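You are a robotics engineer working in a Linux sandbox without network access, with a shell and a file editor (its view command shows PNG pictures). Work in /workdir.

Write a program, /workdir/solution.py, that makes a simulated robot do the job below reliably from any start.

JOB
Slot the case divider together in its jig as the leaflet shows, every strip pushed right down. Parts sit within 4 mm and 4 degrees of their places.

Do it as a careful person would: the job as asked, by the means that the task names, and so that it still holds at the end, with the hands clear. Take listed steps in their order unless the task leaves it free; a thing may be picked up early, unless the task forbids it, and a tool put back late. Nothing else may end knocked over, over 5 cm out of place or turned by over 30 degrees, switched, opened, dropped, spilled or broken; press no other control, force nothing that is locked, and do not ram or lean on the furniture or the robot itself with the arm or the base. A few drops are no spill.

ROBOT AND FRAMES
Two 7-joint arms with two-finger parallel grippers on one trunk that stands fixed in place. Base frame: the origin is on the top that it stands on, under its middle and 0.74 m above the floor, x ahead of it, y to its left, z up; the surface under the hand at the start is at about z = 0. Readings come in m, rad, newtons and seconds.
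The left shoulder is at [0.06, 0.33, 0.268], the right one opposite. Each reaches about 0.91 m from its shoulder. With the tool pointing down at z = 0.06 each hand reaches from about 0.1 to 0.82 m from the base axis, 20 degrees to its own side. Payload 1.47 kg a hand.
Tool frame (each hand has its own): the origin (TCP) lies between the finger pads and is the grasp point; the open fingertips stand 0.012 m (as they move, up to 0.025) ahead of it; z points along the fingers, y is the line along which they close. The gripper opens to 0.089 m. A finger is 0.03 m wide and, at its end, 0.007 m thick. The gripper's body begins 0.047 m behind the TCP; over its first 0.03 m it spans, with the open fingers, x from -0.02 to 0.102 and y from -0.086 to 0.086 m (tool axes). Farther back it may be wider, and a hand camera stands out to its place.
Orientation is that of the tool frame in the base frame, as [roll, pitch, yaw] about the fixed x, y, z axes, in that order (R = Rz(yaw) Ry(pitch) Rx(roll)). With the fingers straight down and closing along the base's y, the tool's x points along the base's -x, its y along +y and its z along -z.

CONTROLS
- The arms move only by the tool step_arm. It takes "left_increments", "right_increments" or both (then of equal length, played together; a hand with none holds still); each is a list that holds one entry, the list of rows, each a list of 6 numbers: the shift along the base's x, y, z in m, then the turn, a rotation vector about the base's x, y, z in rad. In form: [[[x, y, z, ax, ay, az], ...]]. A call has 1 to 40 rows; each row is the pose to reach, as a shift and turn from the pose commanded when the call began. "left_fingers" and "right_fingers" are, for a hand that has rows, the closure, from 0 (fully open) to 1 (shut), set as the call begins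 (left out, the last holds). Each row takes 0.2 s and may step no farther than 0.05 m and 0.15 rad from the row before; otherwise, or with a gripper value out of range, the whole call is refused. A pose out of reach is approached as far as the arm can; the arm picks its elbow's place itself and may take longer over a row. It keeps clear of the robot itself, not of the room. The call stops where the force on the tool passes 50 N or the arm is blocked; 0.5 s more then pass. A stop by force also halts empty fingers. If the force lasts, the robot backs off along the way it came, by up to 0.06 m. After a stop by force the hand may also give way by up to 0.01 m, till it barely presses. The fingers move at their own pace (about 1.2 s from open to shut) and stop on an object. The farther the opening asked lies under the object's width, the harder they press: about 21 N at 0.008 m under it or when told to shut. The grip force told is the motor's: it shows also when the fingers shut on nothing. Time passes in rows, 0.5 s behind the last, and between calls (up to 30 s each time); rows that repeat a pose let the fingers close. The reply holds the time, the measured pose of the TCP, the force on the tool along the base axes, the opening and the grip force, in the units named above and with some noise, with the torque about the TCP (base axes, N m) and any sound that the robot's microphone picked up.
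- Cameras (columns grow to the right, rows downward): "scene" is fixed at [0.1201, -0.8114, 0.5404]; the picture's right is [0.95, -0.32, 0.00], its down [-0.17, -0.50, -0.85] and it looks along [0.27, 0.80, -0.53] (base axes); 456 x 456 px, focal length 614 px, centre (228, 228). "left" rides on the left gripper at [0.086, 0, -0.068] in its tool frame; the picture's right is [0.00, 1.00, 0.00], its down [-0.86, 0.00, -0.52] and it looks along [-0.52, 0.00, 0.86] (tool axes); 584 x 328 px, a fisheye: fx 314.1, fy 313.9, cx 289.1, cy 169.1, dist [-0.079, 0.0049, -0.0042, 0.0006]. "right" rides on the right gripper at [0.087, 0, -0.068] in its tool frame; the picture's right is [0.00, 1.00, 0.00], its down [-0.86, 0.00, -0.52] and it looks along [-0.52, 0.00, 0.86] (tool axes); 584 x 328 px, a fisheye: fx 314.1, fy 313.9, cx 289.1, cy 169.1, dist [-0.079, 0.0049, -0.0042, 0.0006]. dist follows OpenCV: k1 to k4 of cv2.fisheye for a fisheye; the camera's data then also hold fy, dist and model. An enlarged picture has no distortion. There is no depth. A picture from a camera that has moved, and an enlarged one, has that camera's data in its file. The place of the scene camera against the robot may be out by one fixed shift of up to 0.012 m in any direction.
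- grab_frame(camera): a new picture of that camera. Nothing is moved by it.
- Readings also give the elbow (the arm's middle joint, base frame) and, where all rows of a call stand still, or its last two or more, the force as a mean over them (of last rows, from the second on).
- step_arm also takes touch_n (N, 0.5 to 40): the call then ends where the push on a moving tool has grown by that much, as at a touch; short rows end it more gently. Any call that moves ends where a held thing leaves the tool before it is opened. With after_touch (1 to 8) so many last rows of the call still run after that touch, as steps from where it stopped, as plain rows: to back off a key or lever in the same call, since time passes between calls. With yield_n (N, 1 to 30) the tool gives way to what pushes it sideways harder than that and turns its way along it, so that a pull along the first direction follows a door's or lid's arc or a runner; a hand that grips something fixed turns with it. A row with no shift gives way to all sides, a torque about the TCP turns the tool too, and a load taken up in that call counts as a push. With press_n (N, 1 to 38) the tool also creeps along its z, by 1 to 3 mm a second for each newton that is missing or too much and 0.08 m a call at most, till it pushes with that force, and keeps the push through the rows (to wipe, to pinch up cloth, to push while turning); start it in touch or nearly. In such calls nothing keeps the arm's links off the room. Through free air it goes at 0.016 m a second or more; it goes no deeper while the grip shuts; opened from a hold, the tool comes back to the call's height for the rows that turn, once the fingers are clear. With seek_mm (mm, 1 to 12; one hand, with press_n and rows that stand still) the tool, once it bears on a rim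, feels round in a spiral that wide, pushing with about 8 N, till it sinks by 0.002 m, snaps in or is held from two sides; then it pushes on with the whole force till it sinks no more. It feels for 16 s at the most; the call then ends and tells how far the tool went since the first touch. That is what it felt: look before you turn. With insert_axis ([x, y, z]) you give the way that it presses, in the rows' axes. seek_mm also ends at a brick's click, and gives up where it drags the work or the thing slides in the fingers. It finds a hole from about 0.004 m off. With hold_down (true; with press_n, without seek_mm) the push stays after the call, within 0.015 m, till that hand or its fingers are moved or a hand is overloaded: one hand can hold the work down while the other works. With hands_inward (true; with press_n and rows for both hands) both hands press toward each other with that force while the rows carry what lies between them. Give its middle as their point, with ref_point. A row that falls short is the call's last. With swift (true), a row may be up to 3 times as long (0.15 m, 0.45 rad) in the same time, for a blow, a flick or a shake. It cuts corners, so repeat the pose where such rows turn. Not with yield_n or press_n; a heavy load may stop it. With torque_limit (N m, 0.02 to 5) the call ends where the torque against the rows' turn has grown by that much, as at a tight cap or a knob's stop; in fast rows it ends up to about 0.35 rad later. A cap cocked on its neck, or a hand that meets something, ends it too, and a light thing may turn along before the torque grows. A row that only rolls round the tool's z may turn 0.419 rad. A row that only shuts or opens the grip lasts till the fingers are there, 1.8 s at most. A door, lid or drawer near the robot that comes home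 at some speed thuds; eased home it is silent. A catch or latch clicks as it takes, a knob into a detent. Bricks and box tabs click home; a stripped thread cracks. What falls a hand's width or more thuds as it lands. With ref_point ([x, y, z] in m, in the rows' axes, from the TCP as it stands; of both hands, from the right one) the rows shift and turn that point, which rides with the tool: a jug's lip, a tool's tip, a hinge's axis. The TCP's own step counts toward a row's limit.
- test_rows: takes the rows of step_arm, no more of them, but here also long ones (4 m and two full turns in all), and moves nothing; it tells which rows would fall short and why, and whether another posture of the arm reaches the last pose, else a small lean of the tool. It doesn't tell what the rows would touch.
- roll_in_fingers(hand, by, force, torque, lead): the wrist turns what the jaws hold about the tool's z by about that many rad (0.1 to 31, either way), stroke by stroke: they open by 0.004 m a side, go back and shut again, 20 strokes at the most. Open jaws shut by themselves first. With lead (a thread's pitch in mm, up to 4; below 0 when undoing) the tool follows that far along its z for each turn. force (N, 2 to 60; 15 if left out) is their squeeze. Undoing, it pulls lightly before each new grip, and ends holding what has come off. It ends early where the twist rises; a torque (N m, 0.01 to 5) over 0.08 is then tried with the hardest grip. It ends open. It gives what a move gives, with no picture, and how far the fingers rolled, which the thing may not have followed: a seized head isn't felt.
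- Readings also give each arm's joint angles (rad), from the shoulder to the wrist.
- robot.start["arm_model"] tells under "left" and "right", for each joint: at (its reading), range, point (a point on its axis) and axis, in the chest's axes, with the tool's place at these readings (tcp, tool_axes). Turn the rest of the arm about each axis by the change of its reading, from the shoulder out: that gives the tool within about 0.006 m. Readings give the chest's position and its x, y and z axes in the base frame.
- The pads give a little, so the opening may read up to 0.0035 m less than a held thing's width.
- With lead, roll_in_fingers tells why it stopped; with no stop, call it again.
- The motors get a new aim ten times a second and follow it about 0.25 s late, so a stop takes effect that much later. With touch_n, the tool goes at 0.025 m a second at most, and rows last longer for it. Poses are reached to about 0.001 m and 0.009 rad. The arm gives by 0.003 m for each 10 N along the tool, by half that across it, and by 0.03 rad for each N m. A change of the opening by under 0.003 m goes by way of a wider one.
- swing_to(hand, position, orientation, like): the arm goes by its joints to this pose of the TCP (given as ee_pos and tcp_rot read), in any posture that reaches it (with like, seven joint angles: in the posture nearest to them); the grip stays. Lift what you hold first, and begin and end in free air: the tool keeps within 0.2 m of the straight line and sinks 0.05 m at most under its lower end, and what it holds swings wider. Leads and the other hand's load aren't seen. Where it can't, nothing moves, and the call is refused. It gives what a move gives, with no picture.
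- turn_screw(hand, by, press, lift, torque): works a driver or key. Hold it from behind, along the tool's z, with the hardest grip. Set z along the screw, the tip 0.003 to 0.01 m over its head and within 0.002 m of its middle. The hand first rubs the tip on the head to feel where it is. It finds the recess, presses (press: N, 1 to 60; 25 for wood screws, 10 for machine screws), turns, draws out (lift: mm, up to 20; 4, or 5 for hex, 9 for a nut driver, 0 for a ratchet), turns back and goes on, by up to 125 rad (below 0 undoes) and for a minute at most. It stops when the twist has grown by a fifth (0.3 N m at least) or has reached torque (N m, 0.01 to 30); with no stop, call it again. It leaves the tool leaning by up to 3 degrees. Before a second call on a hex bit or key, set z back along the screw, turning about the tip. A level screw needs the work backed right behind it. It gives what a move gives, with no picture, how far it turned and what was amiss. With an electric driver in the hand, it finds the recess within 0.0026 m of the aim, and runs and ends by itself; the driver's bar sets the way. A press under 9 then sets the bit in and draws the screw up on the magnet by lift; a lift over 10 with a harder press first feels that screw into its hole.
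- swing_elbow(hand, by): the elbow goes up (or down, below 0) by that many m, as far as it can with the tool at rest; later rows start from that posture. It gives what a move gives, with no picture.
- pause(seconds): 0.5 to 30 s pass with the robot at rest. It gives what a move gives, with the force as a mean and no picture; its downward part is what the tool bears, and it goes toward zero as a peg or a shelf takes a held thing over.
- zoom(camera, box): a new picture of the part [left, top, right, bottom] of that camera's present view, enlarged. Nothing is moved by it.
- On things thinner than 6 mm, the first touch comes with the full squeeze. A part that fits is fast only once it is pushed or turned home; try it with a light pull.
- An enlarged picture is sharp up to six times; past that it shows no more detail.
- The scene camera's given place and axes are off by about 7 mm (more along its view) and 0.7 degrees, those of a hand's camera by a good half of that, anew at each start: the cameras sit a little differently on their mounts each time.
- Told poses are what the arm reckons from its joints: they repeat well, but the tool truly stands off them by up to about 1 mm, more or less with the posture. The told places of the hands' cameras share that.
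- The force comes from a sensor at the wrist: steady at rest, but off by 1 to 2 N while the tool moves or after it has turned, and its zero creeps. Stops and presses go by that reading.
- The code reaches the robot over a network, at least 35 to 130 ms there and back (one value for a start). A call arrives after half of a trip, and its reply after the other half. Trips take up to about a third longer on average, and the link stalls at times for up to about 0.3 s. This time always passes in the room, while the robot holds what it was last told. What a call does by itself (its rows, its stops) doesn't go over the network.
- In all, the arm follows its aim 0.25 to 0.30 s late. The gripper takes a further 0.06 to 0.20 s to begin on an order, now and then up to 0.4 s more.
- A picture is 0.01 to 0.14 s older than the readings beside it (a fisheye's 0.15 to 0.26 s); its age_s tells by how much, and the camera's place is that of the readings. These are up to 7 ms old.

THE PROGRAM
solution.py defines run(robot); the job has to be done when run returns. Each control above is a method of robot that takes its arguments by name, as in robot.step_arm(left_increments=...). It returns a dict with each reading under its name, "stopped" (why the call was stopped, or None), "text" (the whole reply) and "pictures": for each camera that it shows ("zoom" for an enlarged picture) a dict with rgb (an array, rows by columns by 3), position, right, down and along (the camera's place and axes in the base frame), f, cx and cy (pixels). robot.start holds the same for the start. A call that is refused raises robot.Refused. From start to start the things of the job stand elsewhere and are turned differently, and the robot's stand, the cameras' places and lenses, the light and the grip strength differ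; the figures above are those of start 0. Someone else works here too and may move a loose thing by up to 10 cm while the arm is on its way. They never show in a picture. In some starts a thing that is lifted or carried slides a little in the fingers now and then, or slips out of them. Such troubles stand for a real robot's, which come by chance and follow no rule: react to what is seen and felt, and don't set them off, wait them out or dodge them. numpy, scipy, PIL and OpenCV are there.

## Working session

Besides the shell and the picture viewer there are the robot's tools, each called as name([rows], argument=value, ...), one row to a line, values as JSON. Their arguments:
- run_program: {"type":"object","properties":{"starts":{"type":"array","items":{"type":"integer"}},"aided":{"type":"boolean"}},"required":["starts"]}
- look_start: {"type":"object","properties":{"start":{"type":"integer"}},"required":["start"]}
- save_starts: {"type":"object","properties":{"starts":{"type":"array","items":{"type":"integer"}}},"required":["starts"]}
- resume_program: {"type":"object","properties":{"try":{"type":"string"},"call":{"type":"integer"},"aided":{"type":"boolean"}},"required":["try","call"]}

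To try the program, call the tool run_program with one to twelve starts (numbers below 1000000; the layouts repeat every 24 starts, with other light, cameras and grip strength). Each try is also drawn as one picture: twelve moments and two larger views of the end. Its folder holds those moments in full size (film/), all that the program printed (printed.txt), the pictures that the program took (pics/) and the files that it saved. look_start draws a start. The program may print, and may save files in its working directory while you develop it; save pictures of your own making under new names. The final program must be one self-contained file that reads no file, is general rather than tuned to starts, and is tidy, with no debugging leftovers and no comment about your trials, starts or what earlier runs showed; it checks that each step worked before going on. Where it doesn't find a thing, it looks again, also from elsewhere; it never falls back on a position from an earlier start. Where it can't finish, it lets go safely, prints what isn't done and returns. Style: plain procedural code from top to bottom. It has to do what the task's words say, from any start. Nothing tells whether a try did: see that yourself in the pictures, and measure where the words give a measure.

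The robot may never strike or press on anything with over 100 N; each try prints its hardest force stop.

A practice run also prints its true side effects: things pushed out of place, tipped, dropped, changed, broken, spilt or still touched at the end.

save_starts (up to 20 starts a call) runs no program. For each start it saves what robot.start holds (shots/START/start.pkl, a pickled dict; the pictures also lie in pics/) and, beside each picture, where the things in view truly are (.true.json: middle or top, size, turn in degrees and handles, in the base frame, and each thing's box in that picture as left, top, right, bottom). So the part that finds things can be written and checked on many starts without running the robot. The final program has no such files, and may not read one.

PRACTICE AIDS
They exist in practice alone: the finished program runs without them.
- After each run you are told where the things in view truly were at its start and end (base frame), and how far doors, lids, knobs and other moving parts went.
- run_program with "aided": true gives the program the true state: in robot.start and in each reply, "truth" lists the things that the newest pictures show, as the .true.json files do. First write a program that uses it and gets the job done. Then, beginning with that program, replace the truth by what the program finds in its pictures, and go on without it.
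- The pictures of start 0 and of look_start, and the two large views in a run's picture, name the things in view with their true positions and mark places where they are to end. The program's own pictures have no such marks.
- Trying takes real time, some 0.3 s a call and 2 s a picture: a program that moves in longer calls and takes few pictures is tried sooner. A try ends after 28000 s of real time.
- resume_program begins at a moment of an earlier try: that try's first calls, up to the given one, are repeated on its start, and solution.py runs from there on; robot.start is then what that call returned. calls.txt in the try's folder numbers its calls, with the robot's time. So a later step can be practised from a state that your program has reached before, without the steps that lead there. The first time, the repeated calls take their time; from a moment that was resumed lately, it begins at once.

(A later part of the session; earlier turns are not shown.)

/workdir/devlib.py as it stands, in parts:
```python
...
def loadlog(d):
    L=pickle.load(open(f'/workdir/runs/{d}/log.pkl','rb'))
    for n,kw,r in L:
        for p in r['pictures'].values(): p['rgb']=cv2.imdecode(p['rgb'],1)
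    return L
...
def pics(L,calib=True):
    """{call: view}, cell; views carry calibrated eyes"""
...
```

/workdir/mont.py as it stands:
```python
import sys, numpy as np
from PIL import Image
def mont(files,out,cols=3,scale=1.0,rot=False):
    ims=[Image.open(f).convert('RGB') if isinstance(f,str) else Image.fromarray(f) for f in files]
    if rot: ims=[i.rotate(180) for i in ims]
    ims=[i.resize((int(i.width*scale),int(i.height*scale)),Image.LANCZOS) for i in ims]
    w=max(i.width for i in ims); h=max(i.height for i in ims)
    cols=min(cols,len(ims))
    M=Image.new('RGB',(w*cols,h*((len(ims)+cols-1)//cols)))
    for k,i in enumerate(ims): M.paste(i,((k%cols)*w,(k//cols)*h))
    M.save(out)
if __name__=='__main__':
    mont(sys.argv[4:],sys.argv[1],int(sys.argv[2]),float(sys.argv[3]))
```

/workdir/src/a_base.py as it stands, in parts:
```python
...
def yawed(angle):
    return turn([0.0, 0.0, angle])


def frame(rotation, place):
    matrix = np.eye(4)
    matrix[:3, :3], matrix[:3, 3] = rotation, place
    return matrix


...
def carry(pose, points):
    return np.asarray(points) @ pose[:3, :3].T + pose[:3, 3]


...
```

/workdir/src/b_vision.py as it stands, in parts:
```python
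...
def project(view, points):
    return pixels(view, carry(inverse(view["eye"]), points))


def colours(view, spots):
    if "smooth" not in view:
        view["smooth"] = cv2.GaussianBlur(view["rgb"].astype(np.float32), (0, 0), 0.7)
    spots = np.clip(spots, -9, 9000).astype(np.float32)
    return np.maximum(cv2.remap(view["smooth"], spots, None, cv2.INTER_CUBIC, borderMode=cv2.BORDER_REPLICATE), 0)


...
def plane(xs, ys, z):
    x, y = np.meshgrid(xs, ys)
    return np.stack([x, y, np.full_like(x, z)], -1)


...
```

run_program(starts=[3,10,14,15,16,17,18,19,20,21,22,23], aided=true)

```text
start 3: the program ran to its end; ended at 404 s after 222 calls; force stops 0; side effects: none; picture: runs/011_start3/film.png
truly, at the start (base frame, m): long divider strip middle [0.293, 0.304, 0.052], turned 9.0 degrees; long divider strip middle [0.3, 0.259, 0.052], turned 9.0 degrees; long divider strip middle [0.307, 0.215, 0.052], turned 9.0 degrees; short divider strip middle [0.367, -0.318, 0.052], turned -2.0 degrees; short divider strip middle [0.365, -0.363, 0.052], turned -2.0 degrees; short divider strip middle [0.364, -0.408, 0.052], turned -2.0 degrees; short divider strip middle [0.362, -0.453, 0.052], turned -2.0 degrees; leaflet middle [0.671, -0.141, 0.133], turned -94.0 degrees; short strip stand middle [0.364, -0.385, 0.018], turned -92.0 degrees; long strip stand middle [0.3, 0.259, 0.018], turned -81.0 degrees
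truly, at the end (base frame, m): long divider strip middle [0.3, -0.05, 0.052], turned -90.0 degrees; long divider strip middle [0.36, -0.05, 0.052], turned -90.0 degrees; long divider strip middle [0.42, -0.05, 0.052], turned -90.0 degrees; short divider strip middle [0.36, 0.04, 0.052], turned 0.0 degrees; short divider strip middle [0.36, -0.02, 0.052], turned 0.0 degrees; short divider strip middle [0.36, -0.08, 0.052], turned 0.0 degrees; short divider strip middle [0.363, -0.278, 0.025], turned -2.0 degrees; short strip stand middle [0.364, -0.385, 0.018], turned -92.0 degrees; long strip stand middle [0.299, 0.26, 0.018], turned -82.0 degrees
Not done: dropped

start 10: the program ran to its end; ended at 354 s after 198 calls; force stops 0; side effects: none; picture: runs/011_start10/film.png
truly, at the start (base frame, m): long divider strip middle [0.376, 0.314, 0.052], turned 18.0 degrees; long divider strip middle [0.39, 0.271, 0.052], turned 18.0 degrees; long divider strip middle [0.404, 0.228, 0.052], turned 18.0 degrees; short divider strip middle [0.355, -0.328, 0.052], turned 6.0 degrees; short divider strip middle [0.36, -0.373, 0.052], turned 6.0 degrees; short divider strip middle [0.364, -0.418, 0.052], turned 6.0 degrees; short divider strip middle [0.369, -0.462, 0.052], turned 6.0 degrees; long strip stand middle [0.39, 0.271, 0.018], turned -72.0 degrees; leaflet middle [0.621, -0.168, 0.133], turned -85.0 degrees; short strip stand middle [0.362, -0.395, 0.018], turned -84.0 degrees
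truly, at the end (base frame, m): long divider strip middle [0.3, -0.049, 0.052], turned -90.0 degrees; long divider strip middle [0.36, -0.049, 0.052], turned -90.0 degrees; long divider strip middle [0.42, -0.05, 0.052], turned -90.0 degrees; short divider strip middle [0.36, 0.04, 0.052], turned 0.0 degrees; short divider strip middle [0.359, -0.02, 0.052], turned 0.0 degrees; short divider strip middle [0.371, -0.421, 0.038], turned 6.0 degrees; short divider strip middle [0.369, -0.464, 0.052], turned 6.0 degrees; short strip stand middle [0.362, -0.395, 0.018], turned -84.0 degrees; long strip stand middle [0.39, 0.272, 0.018], turned -72.0 degrees; leaflet middle [0.621, -0.168, 0.133], turned -85.0 degrees
Not done: dropped

start 14: the program ran to its end; ended at 311 s after 178 calls; force stops 0; side effects: none; picture: runs/011_start14/film.png
truly, at the start (base frame, m): long divider strip middle [0.366, 0.265, 0.052], turned 15.0 degrees; long divider strip middle [0.378, 0.221, 0.052], turned 15.0 degrees; long divider strip middle [0.389, 0.178, 0.052], turned 15.0 degrees; short divider strip middle [0.342, -0.28, 0.052], turned -7.0 degrees; short divider strip middle [0.336, -0.325, 0.052], turned -7.0 degrees; short divider strip middle [0.331, -0.369, 0.052], turned -7.0 degrees; short divider strip middle [0.326, -0.414, 0.052], turned -7.0 degrees; leaflet middle [0.63, -0.154, 0.133], turned -88.0 degrees; short strip stand middle [0.334, -0.347, 0.018], turned -97.0 degrees; long strip stand middle [0.378, 0.221, 0.018], turned -75.0 degrees
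truly, at the end (base frame, m): long divider strip middle [0.25, -0.049, 0.052], turned -90.0 degrees; long divider strip middle [0.31, -0.049, 0.052], turned -90.0 degrees; long divider strip middle [0.37, -0.05, 0.052], turned -90.0 degrees; short divider strip middle [0.311, 0.04, 0.052], turned 0.0 degrees; short divider strip middle [0.31, -0.169, 0.091], turned -3.0 degrees; short divider strip middle [0.331, -0.369, 0.052], turned -7.0 degrees; short divider strip middle [0.326, -0.414, 0.052], turned -7.0 degrees; short strip stand middle [0.334, -0.347, 0.018], turned -97.0 degrees; long strip stand middle [0.377, 0.224, 0.018], turned -75.0 degrees
Not done: dropped

start 15: the program ran to its end; ended at 418 s after 228 calls; force stops 0; side effects: none; picture: runs/011_start15/film.png
truly, at the start (base frame, m): long divider strip middle [0.284, 0.31, 0.052], turned 11.0 degrees; long divider strip middle [0.292, 0.266, 0.052], turned 11.0 degrees; long divider strip middle [0.301, 0.222, 0.052], turned 11.0 degrees; short divider strip middle [0.38, -0.273, 0.052], turned 6.0 degrees; short divider strip middle [0.384, -0.318, 0.052], turned 6.0 degrees; short divider strip middle [0.389, -0.363, 0.052], turned 6.0 degrees; short divider strip middle [0.393, -0.407, 0.052], turned 6.0 degrees; short strip stand middle [0.386, -0.34, 0.018], turned -84.0 degrees; long strip stand middle [0.292, 0.266, 0.018], turned -79.0 degrees; leaflet middle [0.686, -0.035, 0.133], turned -82.0 degrees
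truly, at the end (base frame, m): long divider strip middle [0.3, -0.05, 0.052], turned -90.0 degrees; long divider strip middle [0.36, -0.05, 0.052], turned -90.0 degrees; long divider strip middle [0.42, -0.05, 0.052], turned -90.0 degrees; short divider strip middle [0.36, 0.04, 0.052], turned 0.0 degrees; short divider strip middle [0.36, -0.02, 0.052], turned 0.0 degrees; short divider strip middle [0.36, -0.08, 0.052], turned 0.0 degrees; short divider strip middle [0.36, -0.14, 0.052], turned 0.0 degrees; short strip stand middle [0.386, -0.337, 0.018], turned -84.0 degrees; long strip stand middle [0.292, 0.267, 0.018], turned -80.0 degrees
DONE

start 16: the program ran to its end; ended at 91 s after 54 calls; force stops 0; side effects: none; picture: runs/011_start16/film.png
truly, at the start (base frame, m): long divider strip middle [0.366, 0.271, 0.052], turned -19.0 degrees; long divider strip middle [0.351, 0.228, 0.052], turned -19.0 degrees; long divider strip middle [0.336, 0.186, 0.052], turned -19.0 degrees; short divider strip middle [0.36, -0.261, 0.052], turned 5.0 degrees; short divider strip middle [0.364, -0.306, 0.052], turned 5.0 degrees; short divider strip middle [0.368, -0.35, 0.052], turned 5.0 degrees; short divider strip middle [0.372, -0.395, 0.052], turned 5.0 degrees; short strip stand middle [0.366, -0.328, 0.018], turned -85.0 degrees; leaflet middle [0.607, -0.063, 0.133], turned -87.0 degrees; long strip stand middle [0.351, 0.228, 0.018], turned -109.0 degrees
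truly, at the end (base frame, m): long divider strip middle [0.366, 0.272, 0.052], turned -19.0 degrees; long divider strip middle [0.352, 0.229, 0.052], turned -19.0 degrees; long divider strip middle [0.229, -0.051, 0.052], turned -36.0 degrees; short divider strip middle [0.36, -0.261, 0.052], turned 5.0 degrees; short divider strip middle [0.364, -0.306, 0.052], turned 5.0 degrees; short divider strip middle [0.368, -0.35, 0.052], turned 5.0 degrees; short divider strip middle [0.372, -0.395, 0.052], turned 5.0 degrees; short strip stand middle [0.366, -0.328, 0.018], turned -85.0 degrees; long strip stand middle [0.351, 0.229, 0.018], turned -109.0 degrees
Not done: dropped

start 17: the program ran to its end; ended at 88 s after 52 calls; force stops 0; side effects: none; picture: runs/011_start17/film.png
truly, at the start (base frame, m): long divider strip middle [0.429, 0.293, 0.052], turned -25.0 degrees; long divider strip middle [0.41, 0.252, 0.052], turned -25.0 degrees; long divider strip middle [0.391, 0.211, 0.052], turned -25.0 degrees; short divider strip middle [0.437, -0.302, 0.052], turned 9.0 degrees; short divider strip middle [0.445, -0.346, 0.052], turned 9.0 degrees; short divider strip middle [0.452, -0.391, 0.052], turned 9.0 degrees; short divider strip middle [0.459, -0.435, 0.052], turned 9.0 degrees; long strip stand middle [0.41, 0.252, 0.018], turned -115.0 degrees; leaflet middle [0.698, -0.068, 0.133], turned -90.0 degrees; short strip stand middle [0.448, -0.368, 0.018], turned -81.0 degrees
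truly, at the end (base frame, m): long divider strip middle [0.429, 0.293, 0.052], turned -25.0 degrees; long divider strip middle [0.41, 0.252, 0.052], turned -25.0 degrees; long divider strip middle [0.332, 0.205, 0.029], turned -25.0 degrees; short divider strip middle [0.437, -0.302, 0.052], turned 9.0 degrees; short divider strip middle [0.445, -0.346, 0.052], turned 9.0 degrees; short divider strip middle [0.452, -0.391, 0.052], turned 9.0 degrees; short divider strip middle [0.459, -0.435, 0.052], turned 9.0 degrees; short strip stand middle [0.448, -0.368, 0.018], turned -81.0 degrees; long strip stand middle [0.41, 0.252, 0.018], turned -115.0 degrees
Not done: dropped

start 18: the program ran to its end; ended at 268 s after 147 calls; force stops 0; side effects: none; picture: runs/011_start18/film.png
truly, at the start (base frame, m): long divider strip middle [0.378, 0.298, 0.052], turned 10.0 degrees; long divider strip middle [0.386, 0.254, 0.052], turned 10.0 degrees; long divider strip middle [0.394, 0.21, 0.052], turned 10.0 degrees; short divider strip middle [0.33, -0.276, 0.052], turned 1.0 degrees; short divider strip middle [0.33, -0.321, 0.052], turned 1.0 degrees; short divider strip middle [0.331, -0.366, 0.052], turned 1.0 degrees; short divider strip middle [0.331, -0.411, 0.052], turned 1.0 degrees; short strip stand middle [0.331, -0.344, 0.018], turned -89.0 degrees; leaflet middle [0.569, -0.064, 0.133], turned -91.0 degrees; long strip stand middle [0.386, 0.254, 0.018], turned -80.0 degrees
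truly, at the end (base frame, m): long divider strip middle [0.2, -0.051, 0.052], turned -90.0 degrees; long divider strip middle [0.26, -0.05, 0.052], turned -90.0 degrees; long divider strip middle [0.32, -0.051, 0.052], turned -90.0 degrees; short divider strip middle [0.26, -0.003, 0.091], turned 0.0 degrees; short divider strip middle [0.33, -0.321, 0.052], turned 1.0 degrees; short divider strip middle [0.331, -0.366, 0.052], turned 1.0 degrees; short divider strip middle [0.332, -0.411, 0.052], turned 1.0 degrees; short strip stand middle [0.331, -0.344, 0.018], turned -89.0 degrees; long strip stand middle [0.386, 0.256, 0.018], turned -79.0 degrees
Not done: dropped

start 19: the program ran to its end; ended at 314 s after 169 calls; force stops 0; side effects: none; picture: runs/011_start19/film.png
truly, at the start (base frame, m): long divider strip middle [0.424, 0.246, 0.052], turned 2.0 degrees; long divider strip middle [0.426, 0.201, 0.052], turned 2.0 degrees; long divider strip middle [0.428, 0.156, 0.052], turned 2.0 degrees; short divider strip middle [0.31, -0.269, 0.052], turned -1.0 degrees; short divider strip middle [0.31, -0.314, 0.052], turned -1.0 degrees; short divider strip middle [0.309, -0.359, 0.052], turned -1.0 degrees; short divider strip middle [0.308, -0.404, 0.052], turned -1.0 degrees; long strip stand middle [0.426, 0.201, 0.018], turned -88.0 degrees; short strip stand middle [0.309, -0.337, 0.018], turned -91.0 degrees; leaflet middle [0.678, -0.171, 0.133], turned -94.0 degrees
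truly, at the end (base frame, m): long divider strip middle [0.299, -0.05, 0.052], turned -90.0 degrees; long divider strip middle [0.36, -0.05, 0.052], turned -90.0 degrees; long divider strip middle [0.42, -0.05, 0.052], turned -90.0 degrees; short divider strip middle [0.36, 0.04, 0.052], turned 0.0 degrees; short divider strip middle [0.352, -0.022, 0.094], turned 0.0 degrees; short divider strip middle [0.309, -0.358, 0.052], turned -1.0 degrees; short divider strip middle [0.308, -0.403, 0.052], turned -1.0 degrees; short strip stand middle [0.309, -0.336, 0.018], turned -91.0 degrees; long strip stand middle [0.426, 0.203, 0.018], turned -88.0 degrees
Not done: dropped

start 20: the program ran to its end; ended at 322 s after 168 calls; force stops 0; side effects: none; picture: runs/011_start20/film.png
truly, at the start (base frame, m): long divider strip middle [0.452, 0.299, 0.052], turned 0.0 degrees; long divider strip middle [0.452, 0.254, 0.052], turned 0.0 degrees; long divider strip middle [0.452, 0.209, 0.052], turned 0.0 degrees; short divider strip middle [0.306, -0.322, 0.052], turned -2.0 degrees; short divider strip middle [0.304, -0.367, 0.052], turned -2.0 degrees; short divider strip middle [0.302, -0.412, 0.052], turned -2.0 degrees; short divider strip middle [0.301, -0.457, 0.052], turned -2.0 degrees; long strip stand middle [0.452, 0.254, 0.018], turned -90.0 degrees; short strip stand middle [0.303, -0.389, 0.018], turned -92.0 degrees; leaflet middle [0.648, -0.167, 0.133], turned -80.0 degrees
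truly, at the end (base frame, m): long divider strip middle [0.3, -0.05, 0.052], turned -90.0 degrees; long divider strip middle [0.36, -0.05, 0.052], turned -90.0 degrees; long divider strip middle [0.421, -0.05, 0.052], turned -90.0 degrees; short divider strip middle [0.343, -0.08, 0.091], turned 0.0 degrees; short divider strip middle [0.304, -0.367, 0.052], turned -2.0 degrees; short divider strip middle [0.302, -0.412, 0.052], turned -2.0 degrees; short divider strip middle [0.301, -0.457, 0.052], turned -2.0 degrees; short strip stand middle [0.303, -0.389, 0.018], turned -92.0 degrees; long strip stand middle [0.452, 0.254, 0.018], turned -90.0 degrees
Not done: dropped

start 21: the program ran to its end; ended at 134 s after 79 calls; force stops 0; side effects: none; picture: runs/011_start21/film.png
truly, at the start (base frame, m): long divider strip middle [0.395, 0.259, 0.052], turned -4.0 degrees; long divider strip middle [0.392, 0.214, 0.052], turned -4.0 degrees; long divider strip middle [0.389, 0.169, 0.052], turned -4.0 degrees; short divider strip middle [0.413, -0.258, 0.052], turned -2.0 degrees; short divider strip middle [0.412, -0.303, 0.052], turned -2.0 degrees; short divider strip middle [0.411, -0.348, 0.052], turned -2.0 degrees; short divider strip middle [0.409, -0.393, 0.052], turned -2.0 degrees; long strip stand middle [0.392, 0.214, 0.018], turned -94.0 degrees; short strip stand middle [0.411, -0.326, 0.018], turned -92.0 degrees; leaflet middle [0.701, -0.039, 0.133], turned -87.0 degrees
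truly, at the end (base frame, m): long divider strip middle [0.395, 0.261, 0.052], turned -4.0 degrees; long divider strip middle [0.392, 0.216, 0.052], turned -4.0 degrees; long divider strip middle [0.42, -0.05, 0.052], turned -90.0 degrees; short divider strip middle [0.413, -0.258, 0.052], turned -2.0 degrees; short divider strip middle [0.412, -0.303, 0.052], turned -2.0 degrees; short divider strip middle [0.411, -0.348, 0.052], turned -2.0 degrees; short divider strip middle [0.409, -0.393, 0.052], turned -2.0 degrees; short strip stand middle [0.411, -0.326, 0.018], turned -92.0 degrees; long strip stand middle [0.392, 0.216, 0.018], turned -94.0 degrees
Not done: dropped

start 22: the program ran to its end; ended at 95 s after 54 calls; force stops 0; side effects: none; picture: runs/011_start22/film.png
truly, at the start (base frame, m): long divider strip middle [0.359, 0.282, 0.052], turned 13.0 degrees; long divider strip middle [0.369, 0.238, 0.052], turned 13.0 degrees; long divider strip middle [0.379, 0.194, 0.052], turned 13.0 degrees; short divider strip middle [0.391, -0.318, 0.052], turned -23.0 degrees; short divider strip middle [0.374, -0.36, 0.052], turned -23.0 degrees; short divider strip middle [0.357, -0.401, 0.052], turned -23.0 degrees; short divider strip middle [0.339, -0.443, 0.052], turned -23.0 degrees; short strip stand middle [0.365, -0.38, 0.018], turned -113.0 degrees; long strip stand middle [0.369, 0.238, 0.018], turned -77.0 degrees; leaflet middle [0.681, -0.035, 0.133], turned -88.0 degrees
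truly, at the end (base frame, m): long divider strip middle [0.359, 0.282, 0.052], turned 13.0 degrees; long divider strip middle [0.369, 0.238, 0.052], turned 13.0 degrees; long divider strip middle [0.328, -0.05, 0.052], turned -33.0 degrees; short divider strip middle [0.391, -0.318, 0.052], turned -23.0 degrees; short divider strip middle [0.374, -0.36, 0.052], turned -23.0 degrees; short divider strip middle [0.357, -0.401, 0.052], turned -23.0 degrees; short divider strip middle [0.339, -0.443, 0.052], turned -23.0 degrees; short strip stand middle [0.365, -0.38, 0.018], turned -113.0 degrees; long strip stand middle [0.369, 0.238, 0.018], turned -77.0 degrees
Not done: dropped

start 23: the program ran to its end; ended at 361 s after 196 calls; force stops 0; side effects: none; picture: runs/011_start23/film.png
truly, at the start (base frame, m): long divider strip middle [0.277, 0.289, 0.052], turned 19.0 degrees; long divider strip middle [0.291, 0.246, 0.052], turned 19.0 degrees; long divider strip middle [0.306, 0.204, 0.052], turned 19.0 degrees; short divider strip middle [0.383, -0.327, 0.052], turned 18.0 degrees; short divider strip middle [0.397, -0.369, 0.052], turned 18.0 degrees; short divider strip middle [0.412, -0.412, 0.052], turned 18.0 degrees; short divider strip middle [0.426, -0.455, 0.052], turned 18.0 degrees; short strip stand middle [0.405, -0.391, 0.018], turned -72.0 degrees; long strip stand middle [0.291, 0.246, 0.018], turned -71.0 degrees; leaflet middle [0.694, 0.016, 0.133], turned -95.0 degrees
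truly, at the end (base frame, m): long divider strip middle [0.3, -0.049, 0.052], turned -90.0 degrees; long divider strip middle [0.36, -0.049, 0.052], turned -90.0 degrees; long divider strip middle [0.42, -0.049, 0.052], turned -90.0 degrees; short divider strip middle [0.36, 0.041, 0.052], turned 0.0 degrees; short divider strip middle [0.36, -0.019, 0.052], turned 0.0 degrees; short divider strip middle [0.36, -0.24, 0.04], turned 9.0 degrees; short divider strip middle [0.425, -0.453, 0.052], turned 19.0 degrees; short strip stand middle [0.404, -0.389, 0.018], turned -71.0 degrees; long strip stand middle [0.291, 0.247, 0.018], turned -71.0 degrees
Not done: dropped
```

```bash
cd /workdir; for d in runs/011_start*; do echo $d $(grep -c 'left the tool' $d/log.txt) $(grep INJECT $d/log.txt|cut -c1-22) $(grep -A99 LOST $d/log.txt | grep truth | cut -c1-70) $(grep -c 'REFUS\|out of reach' $d/log.txt) slides: $(grep MEASURE $d/log.txt | tr -d '[]' | awk '{if ($7>0.0025||$9>0.02||$9<-0.02) printf "%s/%s ", $7,$9}'); done; cat > t1.py <<'E'
from devlib import *
out=[]
for s in (3,10,14,16,17,18,19,20,22,23):
    L=loadlog(f'011_start{s}')
    Z=[r['pictures']['zoom']['rgb'] for n,kw,r in L if n=='zoom']
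    im=Z[-2].copy(); cv2.putText(im,str(s),(10,40),0,1.3,(255,0,0),3); out.append(im)
mont(out,'t1.png',4,0.75)
E
python3 t1.py
```

```text
runs/011_start10 0 [181] INJECT 5 0.05341 [197] truth [0.371, -0.421, 0.038] 6.0 90 [0.036, 0.039] mine-truth 0 slides:
runs/011_start14 0 [161] INJECT 4 0.49904 [177] truth [0.31, -0.169, 0.091] -3.0 0 [0.051, 0.131] mine-truth 0 slides: 0.0087/-0.0112
runs/011_start15 0 0 slides:
runs/011_start16 0 [37] INJECT 0 0.392949 [53] truth [0.229, -0.051, 0.052] -36.0 0 [0.012, 0.092] mine-truth 0 slides:
runs/011_start17 0 [35] INJECT 0 0.024617 [51] truth [0.332, 0.205, 0.029] -25.0 45 [0.0, 0.059] mine-truth m 0 slides:
runs/011_start18 0 [130] INJECT 3 0.86257 [146] truth [0.26, -0.003, 0.091] 0.0 0 [0.051, 0.131] mine-truth m 0 slides:
runs/011_start19 0 [152] INJECT 4 0.82818 [168] truth [0.36, 0.04, 0.052] 0.0 1 [0.012, 0.092] mine-truth mm 0 slides:
runs/011_start20 0 [151] INJECT 3 0.66828 [167] truth [0.343, -0.08, 0.091] 0.0 0 [0.051, 0.131] mine-truth m 0 slides:
runs/011_start21 1 [78] truth [0.392, 0.216, 0.052] -4.0 0 [0.012, 0.092] mine-truth m 0 slides: 0.0067/-0.004
runs/011_start22 0 [37] INJECT 0 0.359994 [53] truth [0.328, -0.05, 0.052] -33.0 0 [0.012, 0.092] mine-truth 0 slides:
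runs/011_start23 0 [179] INJECT 5 0.50190 [195] truth [0.36, -0.24, 0.04] 9.0 0 [0.0, 0.08] mine-truth mm [ - 0 slides:
runs/011_start3 0 [205] INJECT 6 0.62253 [221] truth [0.363, -0.278, 0.025] -2.0 54 [0.0, 0.05] mine-truth m 0 slides:
```

View /workdir/t1.png

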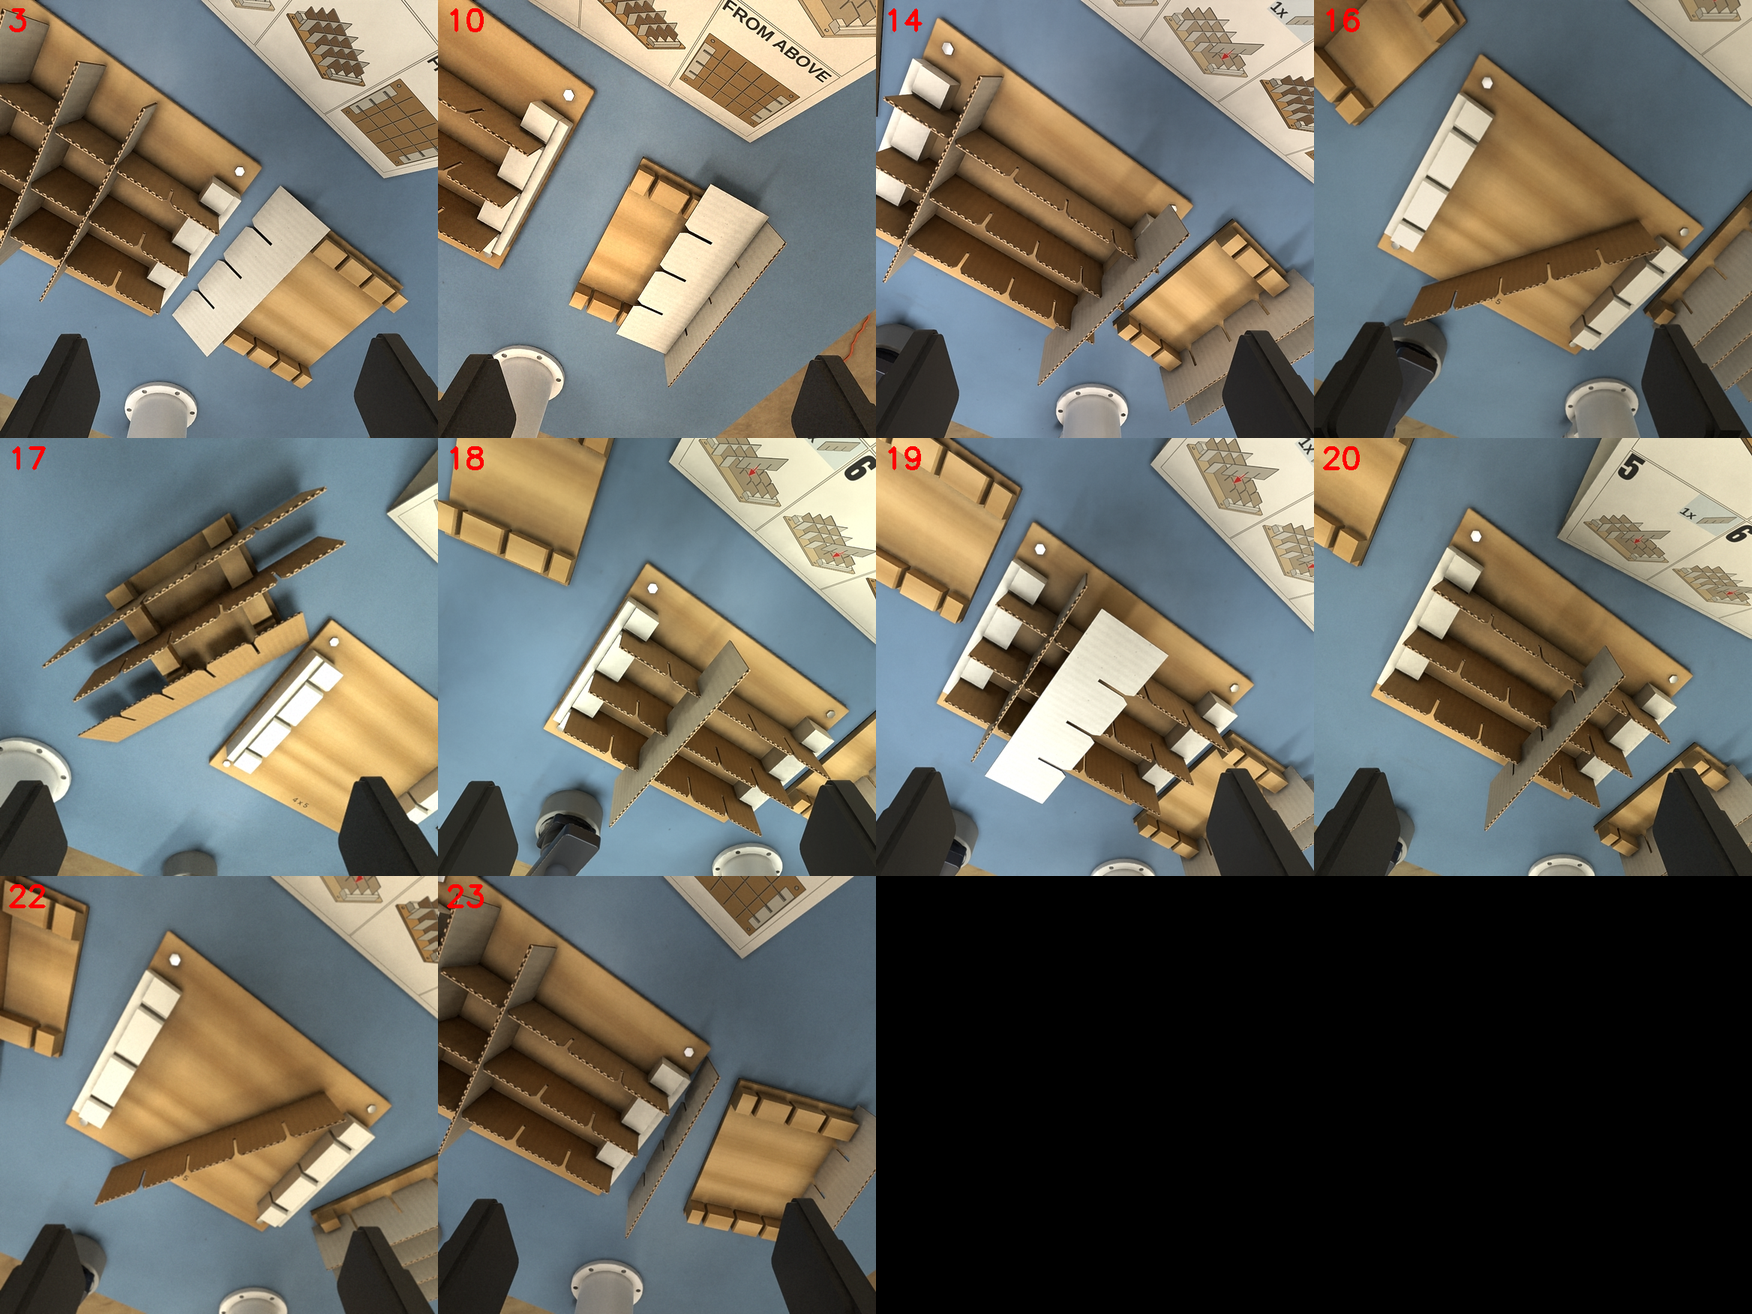

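```bash
cd /workdir && cat > t1.py <<'E'
from devlib import *
out=[]
def rect(v,T,xs,ys,z,s=0.0005,g=0.01):
    X,Y=np.arange(*xs,s),np.arange(*ys,s)
    im=np.clip(colours(v,project(v,carry(T,plane(X,Y,z)))),0,255).astype(np.uint8).copy()
    for x in np.arange(*xs,g):
        for y in np.arange(*ys,g):
            big=round(x/g)%5==0 and round(y/g)%5==0
            cv2.circle(im,(int(round((x-xs[0])/s)),int(round((y-ys[0])/s))),3 if big else 1,(255,0,0) if big else (0,255,0),-1)
    return im
L=loadlog('011_start3'); P,cell=pics(L); K=list(P)
t=[t for t in P[K[-3]]['truth'] if t['name']=='short strip stand'][0]
out.append(rect(P[K[-3]],frame(yawed(np.radians(t['yaw']+90)),[*t['centre'][:2],0]),(-0.14,0.14),(-0.12,0.12),0.036))
L=loadlog('008_start9'); P,cell=pics(L)
t=[t for t in P[65]['truth'] if t['name']=='long strip stand'][0]
out.append(rect(P[65],frame(yawed(np.radians(t['yaw']+90)),[*t['centre'][:2],0]),(-0.14,0.14),(-0.12,0.12),0.036))
L=loadlog('011_start18'); P,cell=pics(L); K=list(P)
out.append(rect(P[K[-2]],np.eye(4),(-0.2,0.22),(-0.18,0.18),0.0,0.00075))
for s in (18,16,12):
    out.append(cv2.imread(f'runs/{"011" if s!=12 else "010"}_start{s}/film.png')[600:1000,100:560,::-1])
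mont(out,'t1.png',3,1)
E
python3 t1.py
```

```text
(no output)
```

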